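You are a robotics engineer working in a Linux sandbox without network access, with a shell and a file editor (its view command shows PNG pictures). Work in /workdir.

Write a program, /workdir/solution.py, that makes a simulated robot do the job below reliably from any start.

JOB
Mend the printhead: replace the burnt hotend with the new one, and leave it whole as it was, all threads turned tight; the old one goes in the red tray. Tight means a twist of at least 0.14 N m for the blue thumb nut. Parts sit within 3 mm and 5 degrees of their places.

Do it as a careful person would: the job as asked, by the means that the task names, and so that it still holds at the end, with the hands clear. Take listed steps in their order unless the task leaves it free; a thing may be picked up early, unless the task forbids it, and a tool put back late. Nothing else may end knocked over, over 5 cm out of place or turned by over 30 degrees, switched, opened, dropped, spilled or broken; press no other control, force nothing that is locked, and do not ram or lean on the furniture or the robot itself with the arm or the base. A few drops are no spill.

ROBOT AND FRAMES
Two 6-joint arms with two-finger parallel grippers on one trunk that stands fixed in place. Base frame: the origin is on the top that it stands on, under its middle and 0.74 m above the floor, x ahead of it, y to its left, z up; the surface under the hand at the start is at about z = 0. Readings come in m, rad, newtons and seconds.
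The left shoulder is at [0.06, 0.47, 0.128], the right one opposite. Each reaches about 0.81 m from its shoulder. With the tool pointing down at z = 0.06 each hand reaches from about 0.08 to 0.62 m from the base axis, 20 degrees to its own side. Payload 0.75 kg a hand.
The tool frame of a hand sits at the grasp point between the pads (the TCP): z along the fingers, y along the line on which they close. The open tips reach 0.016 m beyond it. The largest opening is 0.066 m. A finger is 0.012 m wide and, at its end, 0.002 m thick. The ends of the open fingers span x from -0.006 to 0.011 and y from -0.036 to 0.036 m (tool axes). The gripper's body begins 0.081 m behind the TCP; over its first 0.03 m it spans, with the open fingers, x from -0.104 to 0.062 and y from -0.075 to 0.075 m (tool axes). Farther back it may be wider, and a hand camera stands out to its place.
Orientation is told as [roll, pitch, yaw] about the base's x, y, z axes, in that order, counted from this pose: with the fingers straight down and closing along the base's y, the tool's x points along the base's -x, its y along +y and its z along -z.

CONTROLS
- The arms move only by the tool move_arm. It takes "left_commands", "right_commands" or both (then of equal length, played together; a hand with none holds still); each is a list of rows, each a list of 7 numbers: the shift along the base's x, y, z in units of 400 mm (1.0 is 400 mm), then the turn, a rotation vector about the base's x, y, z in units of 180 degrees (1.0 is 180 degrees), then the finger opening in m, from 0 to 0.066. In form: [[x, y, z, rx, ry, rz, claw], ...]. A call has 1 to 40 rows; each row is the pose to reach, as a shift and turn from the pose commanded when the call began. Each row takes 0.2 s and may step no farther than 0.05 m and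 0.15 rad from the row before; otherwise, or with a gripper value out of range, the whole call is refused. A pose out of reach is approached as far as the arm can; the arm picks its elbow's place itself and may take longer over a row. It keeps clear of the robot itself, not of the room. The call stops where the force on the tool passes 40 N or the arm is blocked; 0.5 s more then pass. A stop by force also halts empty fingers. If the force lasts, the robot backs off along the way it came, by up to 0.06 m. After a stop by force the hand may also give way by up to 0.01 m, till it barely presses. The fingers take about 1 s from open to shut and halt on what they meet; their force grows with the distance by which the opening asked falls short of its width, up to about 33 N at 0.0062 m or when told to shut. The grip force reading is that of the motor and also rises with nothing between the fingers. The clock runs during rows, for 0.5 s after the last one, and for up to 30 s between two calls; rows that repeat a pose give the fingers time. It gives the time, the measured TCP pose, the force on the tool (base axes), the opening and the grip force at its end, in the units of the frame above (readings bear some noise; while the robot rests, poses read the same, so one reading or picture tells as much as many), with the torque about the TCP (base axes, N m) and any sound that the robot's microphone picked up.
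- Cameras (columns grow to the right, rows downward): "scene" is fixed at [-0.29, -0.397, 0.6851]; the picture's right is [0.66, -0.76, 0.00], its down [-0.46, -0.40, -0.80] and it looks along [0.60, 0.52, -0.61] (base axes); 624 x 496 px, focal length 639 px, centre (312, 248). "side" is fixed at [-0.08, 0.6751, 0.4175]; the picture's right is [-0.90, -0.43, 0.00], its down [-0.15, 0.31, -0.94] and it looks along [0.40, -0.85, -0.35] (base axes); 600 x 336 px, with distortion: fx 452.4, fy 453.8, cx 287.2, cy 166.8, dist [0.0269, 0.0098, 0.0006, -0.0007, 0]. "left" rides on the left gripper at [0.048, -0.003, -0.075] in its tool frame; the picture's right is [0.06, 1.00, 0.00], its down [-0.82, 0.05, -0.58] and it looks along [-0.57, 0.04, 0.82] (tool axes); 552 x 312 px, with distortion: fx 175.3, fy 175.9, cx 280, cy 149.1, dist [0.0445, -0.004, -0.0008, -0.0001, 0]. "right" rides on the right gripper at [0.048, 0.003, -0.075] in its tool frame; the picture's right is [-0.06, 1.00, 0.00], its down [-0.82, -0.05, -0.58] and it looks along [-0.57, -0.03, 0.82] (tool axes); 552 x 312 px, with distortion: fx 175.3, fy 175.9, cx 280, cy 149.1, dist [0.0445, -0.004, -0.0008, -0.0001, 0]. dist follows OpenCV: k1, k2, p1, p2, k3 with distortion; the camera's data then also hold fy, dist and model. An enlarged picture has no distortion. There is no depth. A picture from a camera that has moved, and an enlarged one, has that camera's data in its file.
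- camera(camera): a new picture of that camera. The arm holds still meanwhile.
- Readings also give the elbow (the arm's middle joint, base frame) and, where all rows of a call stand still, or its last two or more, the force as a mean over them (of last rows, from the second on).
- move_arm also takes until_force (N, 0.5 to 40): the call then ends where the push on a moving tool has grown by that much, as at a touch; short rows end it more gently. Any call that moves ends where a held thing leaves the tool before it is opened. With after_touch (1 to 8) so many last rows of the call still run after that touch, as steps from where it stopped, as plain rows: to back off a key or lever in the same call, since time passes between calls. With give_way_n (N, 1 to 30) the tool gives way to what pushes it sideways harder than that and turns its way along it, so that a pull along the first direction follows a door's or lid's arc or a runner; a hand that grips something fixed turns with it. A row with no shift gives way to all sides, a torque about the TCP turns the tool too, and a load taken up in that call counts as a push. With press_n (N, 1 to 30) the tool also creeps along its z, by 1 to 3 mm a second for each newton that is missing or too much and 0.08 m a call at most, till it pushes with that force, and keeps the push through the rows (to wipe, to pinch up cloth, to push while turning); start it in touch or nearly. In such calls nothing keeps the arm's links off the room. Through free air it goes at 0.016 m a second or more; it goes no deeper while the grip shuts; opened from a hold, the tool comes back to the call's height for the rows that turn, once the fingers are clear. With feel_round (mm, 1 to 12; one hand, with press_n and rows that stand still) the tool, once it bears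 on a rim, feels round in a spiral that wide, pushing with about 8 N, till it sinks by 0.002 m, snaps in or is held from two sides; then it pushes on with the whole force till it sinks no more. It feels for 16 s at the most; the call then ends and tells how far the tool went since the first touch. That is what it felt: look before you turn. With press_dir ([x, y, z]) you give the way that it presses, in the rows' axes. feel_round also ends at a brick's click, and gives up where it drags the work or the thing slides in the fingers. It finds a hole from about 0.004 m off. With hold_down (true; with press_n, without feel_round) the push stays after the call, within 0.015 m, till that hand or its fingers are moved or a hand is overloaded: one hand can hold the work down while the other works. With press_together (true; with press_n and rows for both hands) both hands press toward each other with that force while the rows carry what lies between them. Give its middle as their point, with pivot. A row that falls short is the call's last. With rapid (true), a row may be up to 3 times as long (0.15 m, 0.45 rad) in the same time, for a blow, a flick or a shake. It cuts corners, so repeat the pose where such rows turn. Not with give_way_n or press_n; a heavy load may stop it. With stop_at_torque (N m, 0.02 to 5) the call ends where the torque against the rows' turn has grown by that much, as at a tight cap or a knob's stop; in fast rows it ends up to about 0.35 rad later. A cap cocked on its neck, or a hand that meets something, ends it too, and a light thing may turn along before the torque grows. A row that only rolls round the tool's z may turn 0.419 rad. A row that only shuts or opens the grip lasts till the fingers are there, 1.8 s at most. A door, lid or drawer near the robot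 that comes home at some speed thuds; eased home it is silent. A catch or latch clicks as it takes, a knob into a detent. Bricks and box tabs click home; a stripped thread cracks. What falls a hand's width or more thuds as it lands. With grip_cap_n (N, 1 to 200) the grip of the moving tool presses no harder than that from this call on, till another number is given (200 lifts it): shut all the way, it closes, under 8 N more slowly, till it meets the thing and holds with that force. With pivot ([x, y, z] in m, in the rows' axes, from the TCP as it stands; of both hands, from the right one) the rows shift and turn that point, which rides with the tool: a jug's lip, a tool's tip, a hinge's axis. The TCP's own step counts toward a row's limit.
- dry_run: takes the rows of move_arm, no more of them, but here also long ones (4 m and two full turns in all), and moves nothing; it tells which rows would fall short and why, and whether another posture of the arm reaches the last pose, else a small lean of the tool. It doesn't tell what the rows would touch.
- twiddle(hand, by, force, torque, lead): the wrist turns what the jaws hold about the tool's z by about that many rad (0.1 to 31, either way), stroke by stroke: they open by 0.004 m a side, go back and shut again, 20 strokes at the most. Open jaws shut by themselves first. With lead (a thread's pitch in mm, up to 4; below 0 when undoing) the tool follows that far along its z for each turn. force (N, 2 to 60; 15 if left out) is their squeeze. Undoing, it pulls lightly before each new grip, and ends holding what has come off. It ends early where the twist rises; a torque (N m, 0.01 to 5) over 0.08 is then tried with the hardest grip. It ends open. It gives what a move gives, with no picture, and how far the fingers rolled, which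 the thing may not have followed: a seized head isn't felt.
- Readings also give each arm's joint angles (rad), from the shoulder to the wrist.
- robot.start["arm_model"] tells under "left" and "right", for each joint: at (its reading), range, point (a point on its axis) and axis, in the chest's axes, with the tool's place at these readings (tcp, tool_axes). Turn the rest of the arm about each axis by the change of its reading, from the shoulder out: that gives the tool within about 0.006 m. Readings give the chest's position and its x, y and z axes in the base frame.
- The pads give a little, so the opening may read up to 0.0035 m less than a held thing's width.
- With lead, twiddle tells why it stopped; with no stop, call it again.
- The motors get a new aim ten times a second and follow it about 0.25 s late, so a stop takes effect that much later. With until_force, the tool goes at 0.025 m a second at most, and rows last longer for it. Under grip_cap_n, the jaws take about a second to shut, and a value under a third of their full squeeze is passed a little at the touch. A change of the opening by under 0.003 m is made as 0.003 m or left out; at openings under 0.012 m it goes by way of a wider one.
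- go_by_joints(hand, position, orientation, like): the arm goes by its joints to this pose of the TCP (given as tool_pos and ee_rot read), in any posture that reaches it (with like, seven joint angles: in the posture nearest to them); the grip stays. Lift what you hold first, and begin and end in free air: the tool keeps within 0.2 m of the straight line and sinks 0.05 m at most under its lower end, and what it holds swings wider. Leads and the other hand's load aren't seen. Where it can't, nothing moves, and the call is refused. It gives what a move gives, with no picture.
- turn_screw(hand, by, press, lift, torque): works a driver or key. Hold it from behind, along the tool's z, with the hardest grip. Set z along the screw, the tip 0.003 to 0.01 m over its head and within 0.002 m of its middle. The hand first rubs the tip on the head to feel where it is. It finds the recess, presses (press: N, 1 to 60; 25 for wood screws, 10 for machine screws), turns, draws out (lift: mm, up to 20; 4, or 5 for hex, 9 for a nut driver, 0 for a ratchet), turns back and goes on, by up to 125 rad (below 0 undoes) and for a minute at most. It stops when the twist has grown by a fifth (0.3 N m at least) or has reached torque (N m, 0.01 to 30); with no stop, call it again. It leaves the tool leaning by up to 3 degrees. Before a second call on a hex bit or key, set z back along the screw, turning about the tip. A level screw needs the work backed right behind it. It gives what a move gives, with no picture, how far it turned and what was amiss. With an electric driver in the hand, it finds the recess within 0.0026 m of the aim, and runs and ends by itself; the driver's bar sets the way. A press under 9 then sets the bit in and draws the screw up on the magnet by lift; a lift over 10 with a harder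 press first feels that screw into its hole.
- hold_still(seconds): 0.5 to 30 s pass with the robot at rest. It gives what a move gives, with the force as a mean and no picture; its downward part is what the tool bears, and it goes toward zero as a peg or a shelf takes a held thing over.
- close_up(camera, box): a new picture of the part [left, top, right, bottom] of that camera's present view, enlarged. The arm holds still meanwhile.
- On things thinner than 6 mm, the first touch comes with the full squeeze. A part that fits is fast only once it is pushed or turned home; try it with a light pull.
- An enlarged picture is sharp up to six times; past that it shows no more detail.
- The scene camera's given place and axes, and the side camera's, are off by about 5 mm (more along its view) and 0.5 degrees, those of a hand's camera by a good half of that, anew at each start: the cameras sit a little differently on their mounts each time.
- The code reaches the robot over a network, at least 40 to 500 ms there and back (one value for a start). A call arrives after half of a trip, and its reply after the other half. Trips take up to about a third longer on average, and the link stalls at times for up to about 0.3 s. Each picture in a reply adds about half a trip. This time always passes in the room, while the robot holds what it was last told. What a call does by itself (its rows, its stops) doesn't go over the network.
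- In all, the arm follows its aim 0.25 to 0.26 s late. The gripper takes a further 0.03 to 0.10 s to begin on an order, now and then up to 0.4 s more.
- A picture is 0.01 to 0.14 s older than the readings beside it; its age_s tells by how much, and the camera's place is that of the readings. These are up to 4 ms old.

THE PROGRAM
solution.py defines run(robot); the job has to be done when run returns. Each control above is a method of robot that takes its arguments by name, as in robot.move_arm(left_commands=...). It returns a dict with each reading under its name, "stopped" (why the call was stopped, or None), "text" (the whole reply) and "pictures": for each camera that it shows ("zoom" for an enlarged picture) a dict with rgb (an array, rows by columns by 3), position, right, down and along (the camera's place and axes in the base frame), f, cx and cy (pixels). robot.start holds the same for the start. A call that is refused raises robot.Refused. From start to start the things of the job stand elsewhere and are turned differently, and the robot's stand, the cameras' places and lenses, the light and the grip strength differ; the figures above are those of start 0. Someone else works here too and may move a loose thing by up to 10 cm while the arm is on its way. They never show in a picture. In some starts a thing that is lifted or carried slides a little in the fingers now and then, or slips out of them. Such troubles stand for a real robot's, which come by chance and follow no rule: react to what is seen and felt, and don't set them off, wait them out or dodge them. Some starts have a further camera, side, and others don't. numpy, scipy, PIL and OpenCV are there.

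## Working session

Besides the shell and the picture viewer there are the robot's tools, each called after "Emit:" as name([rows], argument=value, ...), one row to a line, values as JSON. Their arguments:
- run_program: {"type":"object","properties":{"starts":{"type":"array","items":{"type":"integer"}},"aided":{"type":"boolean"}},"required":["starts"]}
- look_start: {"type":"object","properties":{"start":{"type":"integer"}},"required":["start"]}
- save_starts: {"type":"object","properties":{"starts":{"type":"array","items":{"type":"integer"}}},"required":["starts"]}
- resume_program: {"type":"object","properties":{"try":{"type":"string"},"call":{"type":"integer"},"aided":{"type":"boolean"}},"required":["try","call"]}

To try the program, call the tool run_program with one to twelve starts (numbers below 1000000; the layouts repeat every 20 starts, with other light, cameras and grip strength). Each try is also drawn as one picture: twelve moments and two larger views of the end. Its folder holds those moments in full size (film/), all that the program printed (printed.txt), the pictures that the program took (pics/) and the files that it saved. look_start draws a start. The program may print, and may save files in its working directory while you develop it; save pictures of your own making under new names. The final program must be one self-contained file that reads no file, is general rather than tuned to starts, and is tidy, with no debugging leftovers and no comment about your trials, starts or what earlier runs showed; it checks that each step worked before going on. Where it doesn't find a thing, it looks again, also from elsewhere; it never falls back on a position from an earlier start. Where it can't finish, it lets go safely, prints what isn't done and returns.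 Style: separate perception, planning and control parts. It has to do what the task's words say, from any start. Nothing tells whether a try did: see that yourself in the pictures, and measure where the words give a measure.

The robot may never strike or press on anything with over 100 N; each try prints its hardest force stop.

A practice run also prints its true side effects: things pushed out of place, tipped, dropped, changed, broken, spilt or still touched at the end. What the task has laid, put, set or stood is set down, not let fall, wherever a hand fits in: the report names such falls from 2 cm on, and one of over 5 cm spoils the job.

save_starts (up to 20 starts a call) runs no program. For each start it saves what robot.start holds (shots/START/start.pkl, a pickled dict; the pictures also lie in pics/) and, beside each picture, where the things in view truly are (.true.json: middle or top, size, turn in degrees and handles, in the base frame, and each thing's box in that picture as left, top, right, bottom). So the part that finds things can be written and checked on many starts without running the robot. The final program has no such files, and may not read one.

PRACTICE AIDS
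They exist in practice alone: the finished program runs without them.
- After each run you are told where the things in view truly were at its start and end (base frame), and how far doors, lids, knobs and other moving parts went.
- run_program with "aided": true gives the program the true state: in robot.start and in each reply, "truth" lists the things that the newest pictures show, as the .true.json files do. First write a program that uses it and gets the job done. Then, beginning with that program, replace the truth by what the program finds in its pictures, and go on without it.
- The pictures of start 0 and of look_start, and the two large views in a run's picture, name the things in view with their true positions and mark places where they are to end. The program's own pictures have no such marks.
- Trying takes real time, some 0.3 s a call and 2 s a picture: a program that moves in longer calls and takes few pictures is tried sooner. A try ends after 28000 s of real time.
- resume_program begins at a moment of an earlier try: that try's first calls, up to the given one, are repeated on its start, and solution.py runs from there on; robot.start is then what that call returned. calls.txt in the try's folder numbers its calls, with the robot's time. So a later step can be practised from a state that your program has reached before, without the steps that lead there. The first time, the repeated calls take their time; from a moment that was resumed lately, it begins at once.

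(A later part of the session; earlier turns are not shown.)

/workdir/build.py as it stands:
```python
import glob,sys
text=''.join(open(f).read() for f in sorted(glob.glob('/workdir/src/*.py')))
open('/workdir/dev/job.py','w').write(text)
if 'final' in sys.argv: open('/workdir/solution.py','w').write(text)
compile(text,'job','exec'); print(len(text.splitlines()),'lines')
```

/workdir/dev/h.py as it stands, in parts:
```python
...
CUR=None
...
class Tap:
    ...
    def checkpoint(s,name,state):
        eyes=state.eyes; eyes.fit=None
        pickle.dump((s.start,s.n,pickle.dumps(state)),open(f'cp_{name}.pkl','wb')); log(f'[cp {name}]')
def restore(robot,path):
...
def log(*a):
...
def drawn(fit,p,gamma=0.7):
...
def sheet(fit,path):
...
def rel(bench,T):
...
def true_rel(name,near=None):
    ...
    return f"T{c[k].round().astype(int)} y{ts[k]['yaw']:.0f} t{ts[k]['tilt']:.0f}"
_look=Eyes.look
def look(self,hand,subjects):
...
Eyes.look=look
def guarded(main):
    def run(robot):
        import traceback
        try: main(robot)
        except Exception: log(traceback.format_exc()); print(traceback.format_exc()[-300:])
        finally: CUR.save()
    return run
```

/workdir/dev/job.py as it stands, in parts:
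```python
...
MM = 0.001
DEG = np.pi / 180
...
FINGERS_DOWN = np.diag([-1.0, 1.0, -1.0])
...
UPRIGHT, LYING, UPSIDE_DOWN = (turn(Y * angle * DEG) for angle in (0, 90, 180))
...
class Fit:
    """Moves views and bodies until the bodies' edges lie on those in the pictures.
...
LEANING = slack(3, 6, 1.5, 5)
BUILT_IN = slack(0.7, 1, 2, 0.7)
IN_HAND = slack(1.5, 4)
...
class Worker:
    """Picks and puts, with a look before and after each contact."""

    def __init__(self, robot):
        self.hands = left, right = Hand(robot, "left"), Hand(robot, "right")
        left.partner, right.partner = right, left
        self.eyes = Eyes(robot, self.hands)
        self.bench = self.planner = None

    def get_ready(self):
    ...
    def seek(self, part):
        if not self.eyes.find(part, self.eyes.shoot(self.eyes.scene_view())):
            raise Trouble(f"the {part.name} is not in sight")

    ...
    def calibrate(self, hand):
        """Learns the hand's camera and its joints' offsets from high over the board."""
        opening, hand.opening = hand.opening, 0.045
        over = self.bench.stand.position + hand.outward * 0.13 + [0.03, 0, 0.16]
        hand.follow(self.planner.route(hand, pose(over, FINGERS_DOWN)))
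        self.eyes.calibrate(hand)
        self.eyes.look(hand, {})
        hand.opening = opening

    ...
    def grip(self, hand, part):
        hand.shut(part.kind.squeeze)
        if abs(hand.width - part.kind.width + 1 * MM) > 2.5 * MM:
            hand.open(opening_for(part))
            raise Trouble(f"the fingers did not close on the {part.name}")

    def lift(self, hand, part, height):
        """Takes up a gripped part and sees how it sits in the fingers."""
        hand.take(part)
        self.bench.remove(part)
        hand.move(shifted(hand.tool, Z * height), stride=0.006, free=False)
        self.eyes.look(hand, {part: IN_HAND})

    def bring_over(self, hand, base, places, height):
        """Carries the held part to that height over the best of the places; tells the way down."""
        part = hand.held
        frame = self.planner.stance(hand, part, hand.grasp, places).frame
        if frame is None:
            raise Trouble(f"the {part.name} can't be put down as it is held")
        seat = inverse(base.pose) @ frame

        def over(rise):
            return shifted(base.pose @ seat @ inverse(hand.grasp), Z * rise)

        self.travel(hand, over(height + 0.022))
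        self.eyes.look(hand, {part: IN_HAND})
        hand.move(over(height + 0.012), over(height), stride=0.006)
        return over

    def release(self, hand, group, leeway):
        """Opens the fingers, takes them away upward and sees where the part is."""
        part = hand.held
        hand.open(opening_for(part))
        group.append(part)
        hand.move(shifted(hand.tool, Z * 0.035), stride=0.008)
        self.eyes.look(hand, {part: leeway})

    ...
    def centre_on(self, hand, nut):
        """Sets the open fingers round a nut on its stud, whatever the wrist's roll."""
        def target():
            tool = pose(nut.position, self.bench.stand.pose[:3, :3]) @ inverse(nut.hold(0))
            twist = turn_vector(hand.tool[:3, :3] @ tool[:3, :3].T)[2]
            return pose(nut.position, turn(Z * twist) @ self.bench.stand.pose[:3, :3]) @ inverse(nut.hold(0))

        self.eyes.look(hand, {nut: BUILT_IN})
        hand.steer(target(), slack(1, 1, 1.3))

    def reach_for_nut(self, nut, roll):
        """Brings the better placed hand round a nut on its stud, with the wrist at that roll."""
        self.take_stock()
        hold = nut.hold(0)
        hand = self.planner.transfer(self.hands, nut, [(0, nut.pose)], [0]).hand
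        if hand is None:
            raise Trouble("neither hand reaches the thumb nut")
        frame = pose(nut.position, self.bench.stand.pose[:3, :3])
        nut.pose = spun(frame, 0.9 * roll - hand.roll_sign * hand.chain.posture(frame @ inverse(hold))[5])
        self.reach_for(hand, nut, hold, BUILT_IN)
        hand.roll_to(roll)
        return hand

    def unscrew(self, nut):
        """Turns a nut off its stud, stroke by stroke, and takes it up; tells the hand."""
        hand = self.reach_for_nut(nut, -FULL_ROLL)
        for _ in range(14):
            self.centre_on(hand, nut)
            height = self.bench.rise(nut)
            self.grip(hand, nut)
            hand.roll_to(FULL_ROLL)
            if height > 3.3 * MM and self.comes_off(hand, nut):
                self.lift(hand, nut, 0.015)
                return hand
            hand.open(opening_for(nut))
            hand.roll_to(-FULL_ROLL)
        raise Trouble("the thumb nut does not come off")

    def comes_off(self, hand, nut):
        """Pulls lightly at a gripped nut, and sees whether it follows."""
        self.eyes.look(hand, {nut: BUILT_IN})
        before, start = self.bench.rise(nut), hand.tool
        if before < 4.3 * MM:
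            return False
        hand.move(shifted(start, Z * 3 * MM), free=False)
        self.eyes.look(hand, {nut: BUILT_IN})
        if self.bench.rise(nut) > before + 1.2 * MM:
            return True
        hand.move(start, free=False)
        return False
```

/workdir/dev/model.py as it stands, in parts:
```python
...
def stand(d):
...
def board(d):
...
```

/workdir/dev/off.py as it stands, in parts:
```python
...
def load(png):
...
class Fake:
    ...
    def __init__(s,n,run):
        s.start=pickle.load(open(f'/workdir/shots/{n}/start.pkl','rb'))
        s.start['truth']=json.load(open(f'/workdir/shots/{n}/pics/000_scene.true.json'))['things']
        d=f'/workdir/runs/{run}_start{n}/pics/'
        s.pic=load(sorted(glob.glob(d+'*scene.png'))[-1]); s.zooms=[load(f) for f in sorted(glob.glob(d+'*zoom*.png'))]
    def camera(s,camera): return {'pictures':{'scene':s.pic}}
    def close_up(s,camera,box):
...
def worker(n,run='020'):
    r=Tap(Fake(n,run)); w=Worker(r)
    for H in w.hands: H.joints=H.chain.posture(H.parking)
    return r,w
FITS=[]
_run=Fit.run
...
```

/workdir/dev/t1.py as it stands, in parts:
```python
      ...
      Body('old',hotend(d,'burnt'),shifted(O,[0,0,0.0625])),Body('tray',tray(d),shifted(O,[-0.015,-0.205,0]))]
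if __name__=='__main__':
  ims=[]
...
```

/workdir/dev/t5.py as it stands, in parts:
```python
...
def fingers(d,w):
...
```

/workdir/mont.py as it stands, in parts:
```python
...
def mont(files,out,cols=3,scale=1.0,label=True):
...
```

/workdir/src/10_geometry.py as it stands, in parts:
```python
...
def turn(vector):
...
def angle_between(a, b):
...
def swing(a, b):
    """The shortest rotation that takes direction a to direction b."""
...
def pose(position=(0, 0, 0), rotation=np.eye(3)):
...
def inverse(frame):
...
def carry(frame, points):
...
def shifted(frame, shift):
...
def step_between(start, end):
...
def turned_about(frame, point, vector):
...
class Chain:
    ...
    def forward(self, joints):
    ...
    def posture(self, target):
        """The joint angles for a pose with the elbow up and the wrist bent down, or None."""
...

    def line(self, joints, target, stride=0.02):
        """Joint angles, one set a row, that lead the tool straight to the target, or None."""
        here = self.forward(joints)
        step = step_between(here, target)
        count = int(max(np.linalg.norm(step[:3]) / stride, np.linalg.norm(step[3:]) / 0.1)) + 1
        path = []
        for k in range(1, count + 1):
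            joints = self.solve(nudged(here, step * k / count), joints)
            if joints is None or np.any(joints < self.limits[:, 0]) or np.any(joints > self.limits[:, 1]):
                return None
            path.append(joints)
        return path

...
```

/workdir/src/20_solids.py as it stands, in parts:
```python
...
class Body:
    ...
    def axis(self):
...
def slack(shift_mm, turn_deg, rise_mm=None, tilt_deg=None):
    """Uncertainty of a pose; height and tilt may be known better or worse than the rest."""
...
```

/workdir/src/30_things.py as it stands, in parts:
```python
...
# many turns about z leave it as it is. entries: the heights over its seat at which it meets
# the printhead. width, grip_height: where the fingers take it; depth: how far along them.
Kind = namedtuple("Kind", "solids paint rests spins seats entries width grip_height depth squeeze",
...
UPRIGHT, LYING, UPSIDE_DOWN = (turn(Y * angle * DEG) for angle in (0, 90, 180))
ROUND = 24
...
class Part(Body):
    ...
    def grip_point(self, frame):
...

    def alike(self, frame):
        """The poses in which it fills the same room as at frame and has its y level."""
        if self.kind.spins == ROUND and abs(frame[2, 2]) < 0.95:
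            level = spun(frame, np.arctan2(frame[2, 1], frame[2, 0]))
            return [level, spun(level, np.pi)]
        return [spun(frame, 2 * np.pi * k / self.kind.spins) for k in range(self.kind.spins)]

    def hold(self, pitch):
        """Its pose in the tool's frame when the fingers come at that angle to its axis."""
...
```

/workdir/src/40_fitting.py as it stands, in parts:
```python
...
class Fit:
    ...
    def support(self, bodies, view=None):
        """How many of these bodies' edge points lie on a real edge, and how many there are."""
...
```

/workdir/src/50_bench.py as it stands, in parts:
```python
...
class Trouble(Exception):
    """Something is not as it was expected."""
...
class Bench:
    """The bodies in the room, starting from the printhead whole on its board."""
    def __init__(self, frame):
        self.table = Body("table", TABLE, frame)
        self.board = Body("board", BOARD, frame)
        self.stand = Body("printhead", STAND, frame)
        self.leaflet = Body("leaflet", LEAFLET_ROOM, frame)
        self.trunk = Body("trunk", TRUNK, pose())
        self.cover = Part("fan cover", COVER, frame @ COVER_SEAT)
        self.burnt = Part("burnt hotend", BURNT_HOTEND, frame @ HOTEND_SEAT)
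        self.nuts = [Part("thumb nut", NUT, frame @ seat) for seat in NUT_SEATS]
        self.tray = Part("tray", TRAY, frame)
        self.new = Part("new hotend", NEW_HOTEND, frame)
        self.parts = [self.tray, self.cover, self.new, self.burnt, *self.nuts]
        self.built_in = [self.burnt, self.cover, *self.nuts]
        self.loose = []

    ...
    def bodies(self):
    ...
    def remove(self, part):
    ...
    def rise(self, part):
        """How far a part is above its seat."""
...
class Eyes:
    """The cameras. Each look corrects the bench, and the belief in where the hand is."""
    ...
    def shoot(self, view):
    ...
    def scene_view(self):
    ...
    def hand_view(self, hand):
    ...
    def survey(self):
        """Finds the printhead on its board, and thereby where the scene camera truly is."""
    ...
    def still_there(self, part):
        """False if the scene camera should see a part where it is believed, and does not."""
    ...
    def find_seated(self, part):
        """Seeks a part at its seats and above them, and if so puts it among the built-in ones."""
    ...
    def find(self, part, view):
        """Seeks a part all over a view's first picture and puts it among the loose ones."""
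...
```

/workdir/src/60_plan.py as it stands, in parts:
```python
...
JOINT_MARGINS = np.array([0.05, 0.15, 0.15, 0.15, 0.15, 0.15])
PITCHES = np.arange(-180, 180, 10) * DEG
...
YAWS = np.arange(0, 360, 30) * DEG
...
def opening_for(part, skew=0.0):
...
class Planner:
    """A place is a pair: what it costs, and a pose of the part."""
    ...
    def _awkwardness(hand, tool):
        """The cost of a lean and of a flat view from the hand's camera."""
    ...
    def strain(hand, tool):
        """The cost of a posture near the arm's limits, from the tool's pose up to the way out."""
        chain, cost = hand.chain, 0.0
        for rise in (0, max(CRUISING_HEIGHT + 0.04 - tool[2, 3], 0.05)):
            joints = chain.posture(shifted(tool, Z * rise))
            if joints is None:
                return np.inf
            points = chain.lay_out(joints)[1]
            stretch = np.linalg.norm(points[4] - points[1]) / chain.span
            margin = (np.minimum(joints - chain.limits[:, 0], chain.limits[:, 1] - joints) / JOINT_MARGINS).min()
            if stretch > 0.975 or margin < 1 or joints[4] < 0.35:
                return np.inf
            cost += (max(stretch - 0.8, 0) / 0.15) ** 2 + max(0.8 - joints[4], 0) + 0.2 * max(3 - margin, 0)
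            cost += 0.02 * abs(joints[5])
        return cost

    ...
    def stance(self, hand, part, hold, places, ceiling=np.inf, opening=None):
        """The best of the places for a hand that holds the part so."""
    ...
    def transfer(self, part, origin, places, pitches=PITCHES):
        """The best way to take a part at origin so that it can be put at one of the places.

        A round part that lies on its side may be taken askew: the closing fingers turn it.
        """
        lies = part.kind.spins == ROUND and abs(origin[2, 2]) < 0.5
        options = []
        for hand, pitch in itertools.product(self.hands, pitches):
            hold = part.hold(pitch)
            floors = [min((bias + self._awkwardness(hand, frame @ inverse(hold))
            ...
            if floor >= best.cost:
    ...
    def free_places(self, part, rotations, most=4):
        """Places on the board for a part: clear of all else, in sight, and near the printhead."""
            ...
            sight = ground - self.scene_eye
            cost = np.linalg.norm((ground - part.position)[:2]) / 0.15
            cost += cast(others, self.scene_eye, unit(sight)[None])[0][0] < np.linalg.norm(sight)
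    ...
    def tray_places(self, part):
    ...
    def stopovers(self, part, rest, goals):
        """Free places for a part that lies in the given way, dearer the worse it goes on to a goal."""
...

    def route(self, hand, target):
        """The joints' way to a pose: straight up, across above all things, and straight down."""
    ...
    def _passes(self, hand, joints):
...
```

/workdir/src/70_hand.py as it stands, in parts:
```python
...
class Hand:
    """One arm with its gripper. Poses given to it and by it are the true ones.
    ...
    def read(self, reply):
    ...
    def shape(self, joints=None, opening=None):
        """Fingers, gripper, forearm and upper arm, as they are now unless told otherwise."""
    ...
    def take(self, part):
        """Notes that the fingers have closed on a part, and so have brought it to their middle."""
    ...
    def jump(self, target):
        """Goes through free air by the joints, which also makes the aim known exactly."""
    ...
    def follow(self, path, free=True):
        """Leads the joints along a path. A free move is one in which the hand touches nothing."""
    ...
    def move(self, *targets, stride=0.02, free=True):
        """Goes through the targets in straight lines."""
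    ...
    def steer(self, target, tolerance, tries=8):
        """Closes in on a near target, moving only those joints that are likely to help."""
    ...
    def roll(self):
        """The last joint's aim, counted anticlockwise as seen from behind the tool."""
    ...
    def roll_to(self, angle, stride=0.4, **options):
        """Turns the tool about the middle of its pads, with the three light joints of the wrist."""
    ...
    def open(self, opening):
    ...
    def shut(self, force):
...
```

```bash
cd /workdir; cat > src/80_work.py <<'EOF'


# ======================================================================================
# Control, part 2: handling parts
# ======================================================================================

FINE = slack(0.6, 0.8, 1.3)
COARSE = slack(1.5, 1.5, 1.5)
FULL_ROLL = 2.95
SEATED = 1.5 * MM


class Worker:
    """Picks and puts, with a look before and after each contact."""

    def __init__(self, robot):
        self.hands = left, right = Hand(robot, "left"), Hand(robot, "right")
        left.partner, right.partner = right, left
        self.eyes = Eyes(robot, self.hands)
        self.bench = self.planner = None

    def get_ready(self):
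        for hand in self.hands:
            hand.jump(hand.chain.forward(hand.parking))
        self.bench = self.eyes.survey()
        self.planner = Planner(self.bench, self.hands, self.eyes.scene_camera[:3, 3])

    def holder(self, part):
        return next((hand for hand in self.hands if hand.held is part), None)

    # ---- knowing where things are

    def park(self, hand):
        parking = hand.chain.forward(hand.parking)
        if np.linalg.norm((hand.tool - parking)[:3, 3]) > 0.04:
            hand.follow(self.planner.route(hand, parking))
        if not hand.aim_known:
            hand.jump(parking)

    def take_stock(self, built_in_too=False):
        """With both hands out of the way, makes sure where each part is."""
        bench = self.bench
        for hand in self.hands:
            self.park(hand)
        for part in bench.loose + bench.built_in * built_in_too:
            if not self.eyes.still_there(part):
                bench.remove(part)
        for part in bench.parts:
            if part not in bench.bodies and not self.holder(part):
                self.seek(part)

    def seek(self, part):
        """Looks for a lost part with the scene camera, then from above with each hand's."""
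        if part.kind.seats and self.eyes.find_seated(part):
            return
        if self.eyes.find(part, self.eyes.shoot(self.eyes.scene_view())):
            return
        for hand in self.hands:
            for lookout in self.planner.lookouts(hand) if not hand.held else ():
                self.travel(hand, lookout)
                self.eyes.look(hand)
                if self.eyes.find(part, self.eyes.shoot(self.eyes.hand_view(hand))):
                    return self.park(hand)
        raise Trouble(f"the {part.name} is not in sight")

    # ---- moving by sight

    def travel(self, hand, target):
        self.park(hand.partner)
        if not hand.calibrated:
            self.calibrate(hand)
        hand.follow(self.planner.route(hand, target))

    def calibrate(self, hand):
        """Learns the hand's camera and its joints' offsets from high over the board."""
        opening, hand.opening = hand.opening, 0.045
        over = self.bench.stand.position + hand.outward * 0.13 + [0.03, 0, 0.16]
        hand.follow(self.planner.route(hand, pose(over, FINGERS_DOWN)))
        self.eyes.calibrate(hand)
        self.eyes.look(hand)
        hand.opening = opening

    def align(self, hand, target, looks=4):
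        """Looks at the held part and steers in turn, till a look finds the hand at target()."""
        for _ in range(looks):
            self.eyes.look(hand, hand.held)
            if np.all(np.abs(step_between(hand.tool, target())) < 1.3 * FINE):
                return
            hand.steer(target(), FINE)

    # ---- taking

    def reach_for(self, hand, part, tool, opening):
        """Brings the open fingers round a part; tool is their pose for it as it is now believed."""
        planned = part.pose
        leeway = BUILT_IN if part in self.bench.built_in else LEANING

        def over(height):
            swivelled = turned_about(tool, part.grip_point(planned), Z * step_between(planned, part.pose)[5])
            return shifted(swivelled, part.grip_point(part.pose) - part.grip_point(planned) + Z * height)

        hand.opening = opening
        self.travel(hand, over(0.045))
        self.eyes.look(hand, part, leeway)
        hand.move(over(0.035), over(0.005), stride=0.008)
        self.eyes.look(hand, part, leeway)
        hand.steer(over(0), COARSE)

    def grip(self, hand, part, force=None):
        opening = hand.opening
        hand.shut(force or part.kind.squeeze)
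        if abs(hand.width - part.kind.width + 1 * MM) > 2.5 * MM:
            hand.open(opening)
            raise Trouble(f"the fingers did not close on the {part.name}")

    def lift(self, hand, part):
        """Takes up a gripped part and sees how it sits in the fingers."""
        height = part.kind.entries[0] + 0.015 if part in self.bench.built_in else 0.02
        hand.take(part)
        self.bench.remove(part)
        hand.move(shifted(hand.tool, Z * height), stride=0.006, free=False)
        self.eyes.look(hand, part)

    def pick(self, part, places, pitches=PITCHES):
        """Takes a part up in a way that suits one of the places; tells the hand, if there is a way."""
        plan = self.planner.transfer(part, part.pose, places, pitches)
        if plan.hand:
            self.reach_for(plan.hand, part, plan.tool, plan.opening)
            self.grip(plan.hand, part)
            self.lift(plan.hand, part)
        return plan.hand

    def fetch(self, part, places, pitches=PITCHES):
        """Gets a part into a hand so that it can go to one of places(); lays it anew if need be."""
        for _ in range(5):
            hand = self.holder(part)
            if hand is None:
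                self.take_stock()
                hand = self.pick(part, places(), pitches)
            if hand and self.planner.stance(hand, part, hand.grasp, places()).frame is not None:
                return hand
            self.lay_anew(part, places())
        raise Trouble(f"the {part.name} can't be taken in a way that suits")

    def lay_anew(self, part, goals):
        """Puts a part on the board in the handiest way that can be reached from how it is now."""
        for rest in part.kind.rests:
            places = self.planner.stopovers(part, rest, goals)
            hand = self.holder(part) or self.pick(part, places)
            if hand and self.planner.stance(hand, part, hand.grasp, places).frame is not None:
                return self.set_down(hand, self.bench.board, places)
        raise Trouble(f"neither hand can move the {part.name}")

    # ---- putting

    def bring_over(self, hand, base, places, height):
        """Carries the held part to that height over the best of the places; tells the way down."""
        part = hand.held
        frame = self.planner.stance(hand, part, hand.grasp, places).frame
        if frame is None:
            raise Trouble(f"the {part.name} can't be put down as it is held")
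        seat = inverse(base.pose) @ frame

        def aim(rise):
            return shifted(base.pose @ seat @ inverse(hand.grasp), Z * rise)

        def over(rise):
            twist = step_between(base.pose @ seat, part.pose)[5] if part.stands_round(frame) else 0
            return turned_about(aim(rise), (base.pose @ seat)[:3, 3], Z * twist)

        self.travel(hand, aim(height + 0.022))
        self.eyes.look(hand, part)
        hand.move(over(height + 0.012), over(height), stride=0.006)
        return over

    def release(self, hand, group, leeway):
        """Opens the fingers, takes them away upward and sees where the part is."""
        part = hand.held
        hand.open(opening_for(part))
        group.append(part)
        hand.move(shifted(hand.tool, Z * 0.035), stride=0.008)
        self.eyes.look(hand, part, leeway)

    def set_down(self, hand, base, places):
        part = hand.held
        over = self.bring_over(hand, base, places, 0.006)
        self.eyes.look(hand, part)
        hand.move(over(-0.002), stride=0.002, free=False)
        self.eyes.look(hand, part)
        self.release(hand, self.bench.loose, LEANING)

    def ease_past(self, hand, over, entry):
        """Lowers the held part through a height at which it may catch on a rim."""
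        part = hand.held
        for _ in range(5):
            hand.move(over(entry + 3 * MM), stride=0.003)
            self.align(hand, lambda: over(entry + 3 * MM))
            hand.move(over(entry - 7 * MM), stride=0.002, free=False)
            self.eyes.look(hand, part)
            if self.bench.rise(part) < entry - 3 * MM:
                return
            hand.move(shifted(hand.tool, Z * 5 * MM), free=False)
        raise Trouble(f"the {part.name} catches on its way in")

    def build_in(self, part):
        def seats():
            return [(0, seat) for seat in self.bench.seats(part)]

        hand = self.fetch(part, seats)
        over = self.bring_over(hand, self.bench.stand, seats(), part.kind.entries[0] + 0.012)
        self.eyes.look(hand, part)
        for entry in part.kind.entries:
            self.ease_past(hand, over, entry)
        hand.move(over(-3 * MM), stride=0.002, free=False)
        self.eyes.look(hand, part)
        if self.bench.rise(part) > SEATED:
            raise Trouble(f"the {part.name} does not go home")
        self.release(hand, self.bench.built_in, BUILT_IN)

    # ---- the thumb nuts

    def centre_on(self, hand, nut):
        """Sets the open fingers round a nut on its stud, whatever the wrist's roll."""
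        self.eyes.look(hand, nut, BUILT_IN)
        tool = pose(nut.position, self.bench.stand.pose[:3, :3]) @ inverse(nut.hold(0))
        hand.steer(turned_about(tool, nut.position, Z * step_between(tool, hand.tool)[5]), slack(1, 1, 1.3))

    def reach_for_nut(self, nut, roll):
        """Brings the better placed hand round a nut on its stud, with the wrist at that roll."""
        self.take_stock()
        frame = pose(nut.position, self.bench.stand.pose[:3, :3])
        hand, tool = self.planner.transfer(nut, frame, [(0, frame)], [0])[1:3]
        if hand is None:
            raise Trouble("neither hand reaches the thumb nut")
        twist = 0.9 * roll - hand.roll_sign * hand.chain.posture(tool)[5]
        self.reach_for(hand, nut, turned_about(tool, nut.position, Z * twist), opening_for(nut))
        hand.roll_to(roll)
        return hand

    def unscrew(self, nut):
        """Turns a nut off its stud, stroke by stroke, and takes it up; tells the hand."""
        hand = self.reach_for_nut(nut, -FULL_ROLL)
        for _ in range(14):
            self.centre_on(hand, nut)
            height = self.bench.rise(nut)
            self.grip(hand, nut)
            hand.roll_to(FULL_ROLL)
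            if height > 5 * MM and self.comes_off(hand, nut):
                self.lift(hand, nut)
                return hand
            hand.open(opening_for(nut))
            hand.roll_to(-FULL_ROLL)
        raise Trouble("the thumb nut does not come off")

    def comes_off(self, hand, nut):
        """Pulls lightly at a gripped nut, and sees whether it follows."""
        self.eyes.look(hand, nut, BUILT_IN)
        before, start = self.bench.rise(nut), hand.tool
        hand.move(shifted(start, Z * 4 * MM), free=False)
        self.eyes.look(hand, nut, BUILT_IN)
        if self.bench.rise(nut) > before + 1.2 * MM:
            return True
        hand.move(start, free=False)
        return False
EOF
python3 - <<'EOF'
def sub(path,a,b,n=1):
    s=open(path).read(); assert s.count(a)>=1,(path,a); open(path,'w').write(s.replace(a,b) if n==0 else s.replace(a,b,n))
T='/workdir/src/30_things.py'
sub(T,'''    def alike(self, frame):
        """The poses in which it fills the same room as at frame and has its y level."""
        if self.kind.spins == ROUND and abs(frame[2, 2]) < 0.95:''','''    def stands_round(self, frame):
        """Whether, at that pose, a turn about the upright leaves it as it is."""
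        return self.kind.spins == ROUND and abs(frame[2, 2]) > 0.95

    def alike(self, frame):
        """The poses in which it fills the same room as at frame and has its y level."""
        if self.kind.spins == ROUND and not self.stands_round(frame):''')
P='/workdir/src/60_plan.py'
sub(P,'lies = part.kind.spins == ROUND and abs(origin[2, 2]) < 0.5','lies = part.kind.spins == ROUND and not part.stands_round(origin)')
sub(P,'''    def route(self, hand, target):''','''    def lookouts(self, hand):
        """Poses from which the hand's camera looks straight down on its half of the bench."""
        poses = []
        for x, side_ways in ((0.28, 0.10), (0.22, 0.33), (0.36, 0.30)):
            tools = [pose(X * x + hand.outward * side_ways + Z * 0.24,
                          turn(Z * yaw) @ swing(FINGERS_DOWN @ hand.mount[:3, 2], -Z) @ FINGERS_DOWN) for yaw in YAWS]
            cost, tool = min(((self.strain(hand, tool), tool) for tool in tools), key=lambda option: option[0])
            poses += [tool] * int(cost < np.inf and self._passes(hand, hand.chain.posture(tool)))
        return poses

    def route(self, hand, target):''')
h='/workdir/dev/h.py'
s=open(h).read()
i,j=s.index('_look=Eyes.look'),s.index('def guarded')
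s=s[:i]+'''_look=Eyes.look; _run=Fit.run; LAST=[None]
def frun(self,r):
    if len(self.bodies)>2: LAST[0]=self
    return _run(self,r)
Fit.run=frun
def look(self,hand,part=None,leeway=IN_HAND):
    before=hand.tool; t0=time.process_time(); LAST[0]=None
    try: _look(self,hand,part,leeway)
    finally:
        f=LAST[0]; b=self.bench; p=part
        if f:
            sheet(f,f'm{CUR.n:04d}.jpg')
            msg=f'look {hand.side[0]} bench {f.support([b.board,b.stand],f.views[0])} corr {np.linalg.norm((hand.tool-before)[:3,3])/MM:.1f}'
            if p: msg+=f' | {p.name} {[f.support([p],v) for v in f.views]} at {rel(b,p.pose)} {true_rel(p.name,(p.position-b.stand.position)/MM)} tool {carry(inverse(hand.tool),p.position)/MM}'
            log(msg,f'w{hand.width/MM:.1f} cpu {time.process_time()-t0:.1f}')
Eyes.look=look
def traced(cls,name,show=lambda *a,**k:''):
    f=getattr(cls,name)
    def g(self,*a,**k):
        t0=time.process_time(); r=f(self,*a,**k); log(f'<{name}>',show(r,*a),f'cpu {time.process_time()-t0:.1f}'); return r
    setattr(cls,name,g)
def tool_text(T): return f'lean {angle_between(T[:3,2],-Z)/DEG:.0f} wrist az {np.degrees(np.arctan2(-T[1,2],-T[0,2])):.0f} cam {"up" if T[2,0]>0 else "down"}'
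if 'runs' in os.getcwd():
    traced(Eyes,'find',lambda r,p,v:f'{p.name} {v.name} {r} {p.position/MM} {p.axis*57.3}')
    traced(Eyes,'find_seated',lambda r,p:f'{p.name} {r}')
    _st=Eyes.still_there
    def st(self,p):
        r=_st(self,p)
        if not r: log('<gone>',p.name)
        return r
    Eyes.still_there=st
    _pick=Worker.reach_for
    def rf(self,hand,part,tool,opening): log('<reach>',hand.side,part.name,tool_text(tool),f'open {opening/MM:.0f}'); return _pick(self,hand,part,tool,opening)
    Worker.reach_for=rf
    _ti=Trouble.__init__
    def ti(self,*a): log('TROUBLE',*a); _ti(self,*a)
    Trouble.__init__=ti
'''+s[j:]
s=s.replace("eyes=state.eyes; eyes.fit=None\n        ","")
open(h,'w').write(s)
sub('/workdir/dev/off.py','H.joints=H.chain.posture(H.parking)','H.joints=H.parking.copy()')
EOF
python3 build.py; cat > dev/t13.py <<'EOF'
from off import *
# planner check on all 20 layouts from the truth
def bench(n):
    r,w=worker(1); T=json.load(open(f'/workdir/shots/{n}/pics/000_scene.true.json'))['things']
    for c in ('side','left','right'):
        try: T+=json.load(open(f'/workdir/shots/{n}/pics/000_{c}.true.json'))['things']
        except Exception: pass
    d={t['name']:t for t in T}
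    b=w.bench=w.eyes.bench=Bench(pose([*d['printhead']['centre'][:2],0.012]))
    tray=[t for k,t in d.items() if 'tray' in k][0]
    b.tray.pose=pose([*tray['centre'][:2],0.012]); h=d['new hotend']
    b.new.pose=pose(h['centre'],turn(Z*(h['yaw']+YAW0)*DEG)@LYING); b.loose=[b.tray,b.new]
    cam=pickle.load(open(f'/workdir/shots/{n}/start.pkl','rb'))['pictures']['scene']['position']
    w.planner=Planner(b,w.hands,np.array(cam)); return w
YAW0=0
if __name__=='__main__':
  for n in (1,2,3,6,13,19):
    r,w=worker(n); b=w.bench=w.eyes.survey(); v=w.eyes.shoot(w.eyes.scene_view())
    ok=[w.eyes.find(p,v) for p in (b.tray,b.new)]
    t=[t for t in r.start['truth'] if t['name']=='new hotend'][0]
    print(n,ok,b.new.position/MM,np.degrees(np.arctan2(*b.new.axis[1::-1])).round(),t['centre'],t['yaw'])
EOF
cd dev; time python3 t13.py
```

```text
1637 lines
1 [True, True] [279.4 -44.4  22.9] 28.0 [0.272, -0.044, 0.023] 119.0
2 [True, True] [203.3 -32.1  22.9] -76.0 [0.207, -0.023, 0.025] 17.0
3 [True, True] [183.1 145.3  22.9] 30.0 [0.18, 0.147, 0.023] 121.0
6 [True, True] [240.  217.4  22.9] 175.0 [0.24, 0.217, 0.025] -98.0
13 [True, True] [ 35.3 242.3  10.9] -101.0 [0.028, 0.231, 0.011] -10.0
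19 [True, True] [102.2 107.1  10.9] 126.0 [0.104, 0.117, 0.011] 36.0
real	0m24.695s
user	0m27.518s
sys	0m0.356s
```

```bash
cd /workdir; python3 - <<'EOF'
import pickle,glob
for n in (1,2,3,6,13,19):
    try: L=pickle.load(open(f'runs/020_start{n}/log.pkl','rb'))
    except Exception as e: print(n,e); continue
    print(n,[(c,t['centre'],t['yaw'],t['tilt']) for c,name,k,r in L for t in r.get('truth',[]) if t['name']=='new hotend'][::2][:3])
EOF
cat dev/t11.py | head -20
```

```text
1 [(1, [0.272, -0.044, 0.023], 119.0, 90), (3, [0.272, -0.044, 0.023], 119.0, 90), (5, [0.272, -0.044, 0.023], 119.0, 90)]
2 [(1, [0.207, -0.023, 0.025], 17.0, 96), (3, [0.207, -0.023, 0.025], 17.0, 96), (5, [0.207, -0.023, 0.025], 17.0, 96)]
3 [(1, [0.18, 0.147, 0.023], 121.0, 88), (3, [0.18, 0.147, 0.023], 121.0, 88), (5, [0.18, 0.147, 0.023], 121.0, 88)]
6 [(1, [0.24, 0.217, 0.025], -98.0, 96), (3, [0.24, 0.217, 0.025], -98.0, 96), (5, [0.24, 0.217, 0.025], -98.0, 96)]
13 [(1, [0.028, 0.231, 0.011], -10.0, 90), (3, [0.028, 0.231, 0.011], -10.0, 90), (5, [0.028, 0.231, 0.011], -10.0, 90)]
19 [(1, [0.104, 0.117, 0.011], 36.0, 90), (3, [0.104, 0.117, 0.011], 36.0, 90), (5, [0.104, 0.117, 0.011], 36.0, 90)]
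from off import *
from mont import mont
ims=[]
for n in map(int,sys.argv[1:]):
    r,w=worker(n); t=time.time(); FITS.clear()
    try: b=w.eyes.survey()
    except Trouble as e: print(n,e,[f.support(f.bodies[1:2]) for f in FITS]); ims.append(drawn(FITS[0],FITS[0].views[0].pictures[-1])); continue
    f=FITS[-1]; print(n,'survey',(b.stand.position-r.truth['printhead']['centre'])[:2]/MM,round(time.time()-t,1),[f.support([x]) for x in (b.board,b.stand,b.cover,*b.nuts)])
    v=w.eyes.shoot(w.eyes.scene_view())
    for p in (b.tray,b.new):
        FITS.clear(); t=time.time(); ok=w.eyes.find(p,v); print('   ',p.name,ok,rel(b,p.pose),true_rel(p.name,np.zeros(3)),round(time.time()-t,1),[f.support(f.bodies[-1:]) for f in FITS])
        if not ok and FITS: ims.append(drawn(FITS[0],FITS[0].views[0].pictures[-1]))
if ims: mont([Image.fromarray(i) for i in ims],'/workdir/view/a.png',3,0.7)
```

```bash
cd /workdir/dev; cat > t16.py <<'EOF'
from off import *
from mont import mont
ims=[]
for n in (1,19):
    r,w=worker(n); b=w.bench=w.eyes.survey(); v=w.eyes.shoot(w.eyes.scene_view())
    print(b.stand.position/MM, r.truth['printhead']['centre'])
    w.eyes.find(b.tray,v); FITS.clear(); w.eyes.find(b.new,v)
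    for f in FITS: print(n,f.support(f.bodies),f.bodies[0].position/MM,f.travel[f.bodies[0]][:3]/MM); ims.append(Image.fromarray(drawn(f,f.views[0].pictures[-1])))
mont(ims,'/workdir/view/a.png',3,0.6)
EOF
python3 t16.py
```

```text
[292.4  69.5  12. ] [0.285, 0.07, 0.06]
1 (65, 105) [279.4 -44.4  22.9] [ 1.6 -1.1  0. ]
1 (63, 105) [279.4 -44.5  22.9] [ 1.6 -1.2  0. ]
[233.1  59.6  12. ] [0.235, 0.07, 0.06]
19 (66, 75) [102.2 107.   10.9] [ 3.4 -1.8  0. ]
19 (67, 75) [102.2 107.1  10.9] [ 0.8 -1.8  0. ]
19 (65, 76) [102.2 107.   10.9] [6.  0.8 0. ]
```

View /workdir/view/a.png

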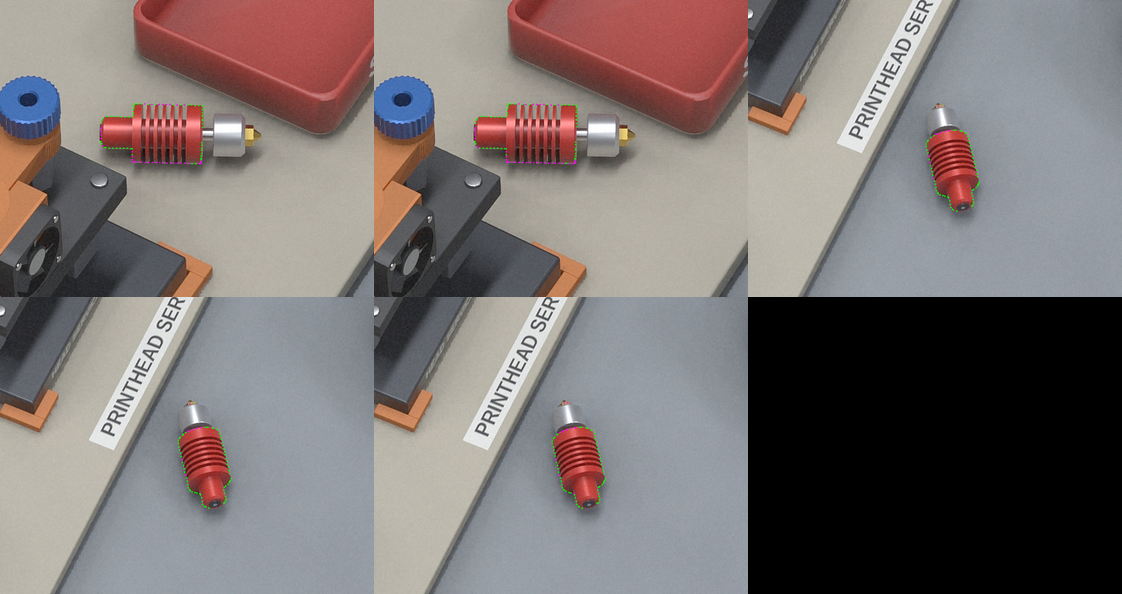

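```bash
cd /workdir; python3 - <<'EOF'
def sub(path,a,b,n=1):
    s=open(path).read(); assert s.count(a)>=1,(path,a); open(path,'w').write(s.replace(a,b) if n==0 else s.replace(a,b,n))
sub('src/10_geometry.py','''            if joints is None or np.any(joints < self.limits[:, 0]) or np.any(joints > self.limits[:, 1]):''','''            if joints is None or self.margins(joints).min() < -0.05:''')
sub('src/10_geometry.py','''    def line(self, joints, target''','''    def margins(self, joints):
        return np.minimum(joints - self.limits[:, 0], self.limits[:, 1] - joints)

    def line(self, joints, target''')
sub('src/60_plan.py','(np.minimum(joints - chain.limits[:, 0], chain.limits[:, 1] - joints) / JOINT_MARGINS).min()','(chain.margins(joints - hand.offsets) / JOINT_MARGINS).min()')
EOF
python3 build.py; cd dev; cat > t17.py <<'EOF'
from t13 import *
import t13
def move(w,part,pl,pitches=PITCHES,tag=''):
    P,b=w.planner,w.bench; t=time.time(); T=P.transfer(part,part.pose,pl,pitches)
    if T.hand is None: return None
    H=T.hand; H.joints=H.parking.copy(); H.width=T.opening
    P.route(H,shifted(T.tool,Z*.045)); H.joints=H.chain.posture(T.tool); H.take(part); b.remove(part); H.width=part.kind.width
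    S=P.stance(H,part,H.grasp,pl)
    if S.frame is None: H.held=None; return f'{tag} NOSTANCE'
    c=S.frame@inverse(H.grasp); P.route(H,shifted(c,Z*.03)); H.joints=H.parking.copy(); H.held=None; part.pose=S.frame; b.loose.append(part)
    f=lambda T: tool_text(T).replace('lean ','').replace(' wrist az ','@').replace(' cam ','').replace('down','d').replace('up','u')
    return f'{tag}{H.side[0]} {T.cost:.1f} {f(T.tool)}>{f(c)} o{T.opening/MM:.0f} {time.time()-t:.0f}s'
for n in map(int,sys.argv[1:]):
  for t13.YAW0 in (-90,90):
    w=bench(n); b,P=w.bench,w.planner; out=[]
    try:
        for nut in b.nuts: r=move(w,nut,P.free_places(nut,[UPRIGHT]),[0]); out+=[r] if r is None else []
        r=move(w,b.cover,P.free_places(b.cover,[UPRIGHT,turn(Z*90*DEG)]),tag='C:'); out+=[r]*(t13.YAW0<0)
        r=move(w,b.burnt,P.tray_places(b.burnt),tag='B:'); out+=[r]*(t13.YAW0<0)
        goal=[(0,s) for s in b.seats(b.new)]
        r=move(w,b.new,goal,tag='N:')
        if r is None:
            t=time.time(); pl=P.stopovers(b.new,LYING,goal); out.append(f'stop {time.time()-t:.0f}s'); out.append(move(w,b.new,pl,tag='S:')); r=move(w,b.new,goal,tag='N:')
        out.append(r)
    except Trouble as e: out.append(str(e))
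    print(n,t13.YAW0,' | '.join(map(str,out)),flush=True)
EOF
(python3 t17.py 0 1 2 3 4 5 6 7 8 9 > /tmp/a.txt 2>&1 &); timeout 560 python3 t17.py 10 11 12 13 14 15 16 17 18 19 > /tmp/b.txt 2>&1; cat /tmp/a.txt /tmp/b.txt
```

```text
1640 lines
0 -90 C:l 2.8 20@90u>20@180u o66 1s | B:r 5.0 50@-75u>40@0d o36 2s | N:l 4.9 40@81d>50@75u o36 1s
0 90 stop 4s | S:l 22.2 10@81u>10@180u o36 1s | None
1 -90 C:l 3.4 10@90u>10@-90u o66 1s | B:r 4.8 50@-75u>40@-90d o36 2s | stop 3s | S:r 23.3 10@-151u>10@-90u o36 1s | N:l 7.1 40@90d>50@75u o36 1s
1 90 stop 3s | None | None
2 -90 C:l 2.1 0@-180d>0@90d o66 0s | B:r 5.6 50@-75u>40@0d o36 2s | stop 4s | S:r 23.4 10@-73u>10@-90u o36 1s | N:r 6.3 40@-90d>50@-75u o36 1s
2 90 stop 4s | S:r 23.2 10@-73u>10@-90u o36 1s | None
3 -90 C:l 4.5 20@90u>20@180u o66 0s | B:r 4.8 50@-75u>40@-90d o36 1s | stop 7s | None | None
3 90 stop 7s | S:l 24.5 0@-74d>0@30d o46 1s | N:l 6.1 40@15d>50@75u o46 1s
4 -90 C:l 3.6 20@90u>20@180u o66 0s | B:r 4.7 50@-75u>40@-90d o36 1s | stop 7s | S:l 22.3 10@83u>10@180u o36 1s | None
4 90 stop 7s | S:l 22.3 0@173d>0@-180d o36 1s | None
5 -90 C:l 3.2 0@-180d>0@90d o66 0s | B:r 5.1 50@-75u>40@0d o36 2s | stop 2s | S:l 7.2 0@-31d>0@-150u o46 1s | N:l 4.4 30@30d>60@75u o36 1s
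5 90 stop 2s | None | None
6 -90 C:l 3.6 20@90u>20@90u o66 0s | B:r 5.0 50@-75u>40@0d o36 2s | stop 6s | S:l 23.1 20@172u>20@60u o36 1s | N:l 6.6 40@30d>50@75u o57 1s
6 90 stop 7s | None | None
7 -90 C:l 2.4 0@-180d>0@-0d o66 0s | B:r 5.0 50@-75u>40@0d o36 2s | stop 3s | S:r 22.5 10@-40u>10@90u o36 1s | N:r 5.0 40@-90d>50@-75u o36 1s
7 90 stop 3s | S:r 25.5 10@110u>10@90u o57 1s | N:r 5.0 40@-90d>50@-75u o36 1s
8 -90 C:l 3.4 20@90u>20@180u o66 1s | B:r 4.7 50@-75u>40@-90d o36 2s | stop 9s | S:l 22.6 0@95d>0@-0d o36 1s | None
8 90 stop 9s | S:l 22.6 10@5u>10@180u o36 1s | None
9 -90 C:l 2.5 20@90u>20@90u o66 0s | B:r 5.3 50@-75u>40@0d o36 2s | N:l 5.6 40@17d>50@75u o46 1s
10 -90 C:l 3.4 10@90u>10@180u o66 1s | B:r 4.7 50@-75u>40@-90d o36 2s | stop 5s | S:l 22.6 0@-128d>0@-180d o36 1s | None
10 90 stop 4s | S:l 24.4 10@172u>10@180u o57 1s | None
11 -90 C:l 2.7 0@-180d>0@90d o66 0s | B:r 5.0 50@-75u>40@0d o36 2s | N:l 5.1 40@-1d>50@75u o36 1s
11 90 stop 8s | S:l 29.5 40@-1d>40@90d o36 1s | N:r 4.9 40@-90d>50@-75u o36 1s
12 -90 C:l 2.5 20@90u>20@90u o66 0s | B:r 5.1 50@-75u>40@0d o36 2s | stop 10s | S:l 23.4 0@84d>0@-150d o36 0s | None
12 90 stop 9s | S:l 23.3 10@-6u>10@-150u o36 0s | None
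13 -90 C:l 2.4 20@90u>20@90u o66 0s | B:r 5.4 50@-75u>40@0d o36 2s | stop 9s | S:l 28.0 40@50u>40@180u o57 1s | None
13 90 N:l 7.1 40@50d>50@75u o57 0s
14 -90 C:l 3.9 10@90u>10@180u o66 1s | B:r 4.7 50@-75u>40@-90d o36 1s | N:l 7.3 40@80d>50@75u o57 1s
14 90 stop 8s | S:l 25.7 10@-160u>10@-180u o57 1s | None
15 -90 C:l 2.4 0@-180d>0@90d o66 0s | B:r 5.0 50@-75u>40@0d o36 2s | stop 3s | S:r 22.7 10@-77u>10@150u o36 1s | None
15 90 stop 3s | S:r 22.3 10@-77u>10@-90u o36 1s | N:r 5.0 40@-90d>50@-75u o36 1s
16 -90 C:l 3.9 20@90u>20@180u o66 1s | B:r 4.6 50@-75u>40@-90d o36 1s | stop 4s | S:l 23.2 0@-17d>0@-0d o36 1s | None
16 90 stop 5s | S:l 25.3 10@-137u>10@180u o57 1s | None
17 -90 C:l 3.5 0@-180d>0@-0d o66 0s | B:r 4.9 50@-75u>40@0d o36 2s | N:l 5.3 40@-12d>50@75u o36 1s
17 90 stop 5s | None | None
18 -90 C:l 3.9 10@90u>10@180u o66 1s | B:r 4.7 50@-75u>40@-90d o36 2s | stop 3s | S:l 24.0 0@-29d>0@0d o46 1s | None
18 90 stop 4s | None | None
19 -90 C:l 3.4 20@90u>20@-90u o66 1s | B:r 4.9 50@-75u>40@0d o36 2s | stop 8s | None | None
19 90 stop 8s | None | None
```

```bash
cd /workdir/dev; cat > t18.py <<'EOF'
from t13 import *
import t13
n=int(sys.argv[1]); t13.YAW0=int(sys.argv[2]); w=bench(n); b,P=w.bench,w.planner; part=b.new
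for H in w.hands[:1]:
  for skew in (0,-30,30):
    for p in range(-150,151,10):
        hold=part.hold(p*DEG); o=turned_about(part.pose,part.grip_point(part.pose),Z*skew*DEG)
        for f in part.alike(o):
            T=f@inverse(hold)
            if P._awkwardness(H,T)<np.inf and P.strain(H,T)<np.inf:
                q=H.chain.posture(T); fi,gr,fo,_=H.shape(q,opening_for(part,skew*DEG))
                print(H.side,skew,p,tool_text(T),round(q[0],2),[(x.name,round(gap([fi],[x])/MM),round(gap([gr,fo],[x])/MM)) for x in b.bodies if x is not part and min(gap([fi,gr,fo],[x]),1)<0.023])
EOF
python3 t18.py 19 90
```

```text
left 30 -130 lean 40 wrist az -24 cam down 1.19 [('table', 3, 29), ('board', 10, 17), ('printhead', 17, 4), ('burnt hotend', 30, 20), ('fan cover', 30, 2), ('thumb nut', 30, 21), ('thumb nut', 30, 1)]
left 30 -120 lean 30 wrist az -24 cam down 1.24 [('table', 3, 30), ('board', 14, 30), ('printhead', 30, 7), ('fan cover', 30, 11)]
left 30 120 lean 30 wrist az -24 cam up 1.23 [('table', 4, 30), ('board', 11, 30), ('printhead', 26, -13), ('burnt hotend', 30, -22), ('fan cover', 30, -22), ('thumb nut', 30, 2), ('thumb nut', 30, 7)]
left 30 130 lean 40 wrist az -24 cam up 1.18 [('table', 4, 19), ('board', 7, 7), ('printhead', 13, -19), ('burnt hotend', 30, -22), ('fan cover', 30, -19), ('thumb nut', 30, 12), ('thumb nut', 30, -2)]
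left 30 140 lean 50 wrist az -24 cam up 1.14 [('table', 4, -9), ('board', 3, -6), ('printhead', 11, -10), ('burnt hotend', 30, -22), ('fan cover', 30, -28), ('thumb nut', 30, -12), ('thumb nut', 30, -2)]
```

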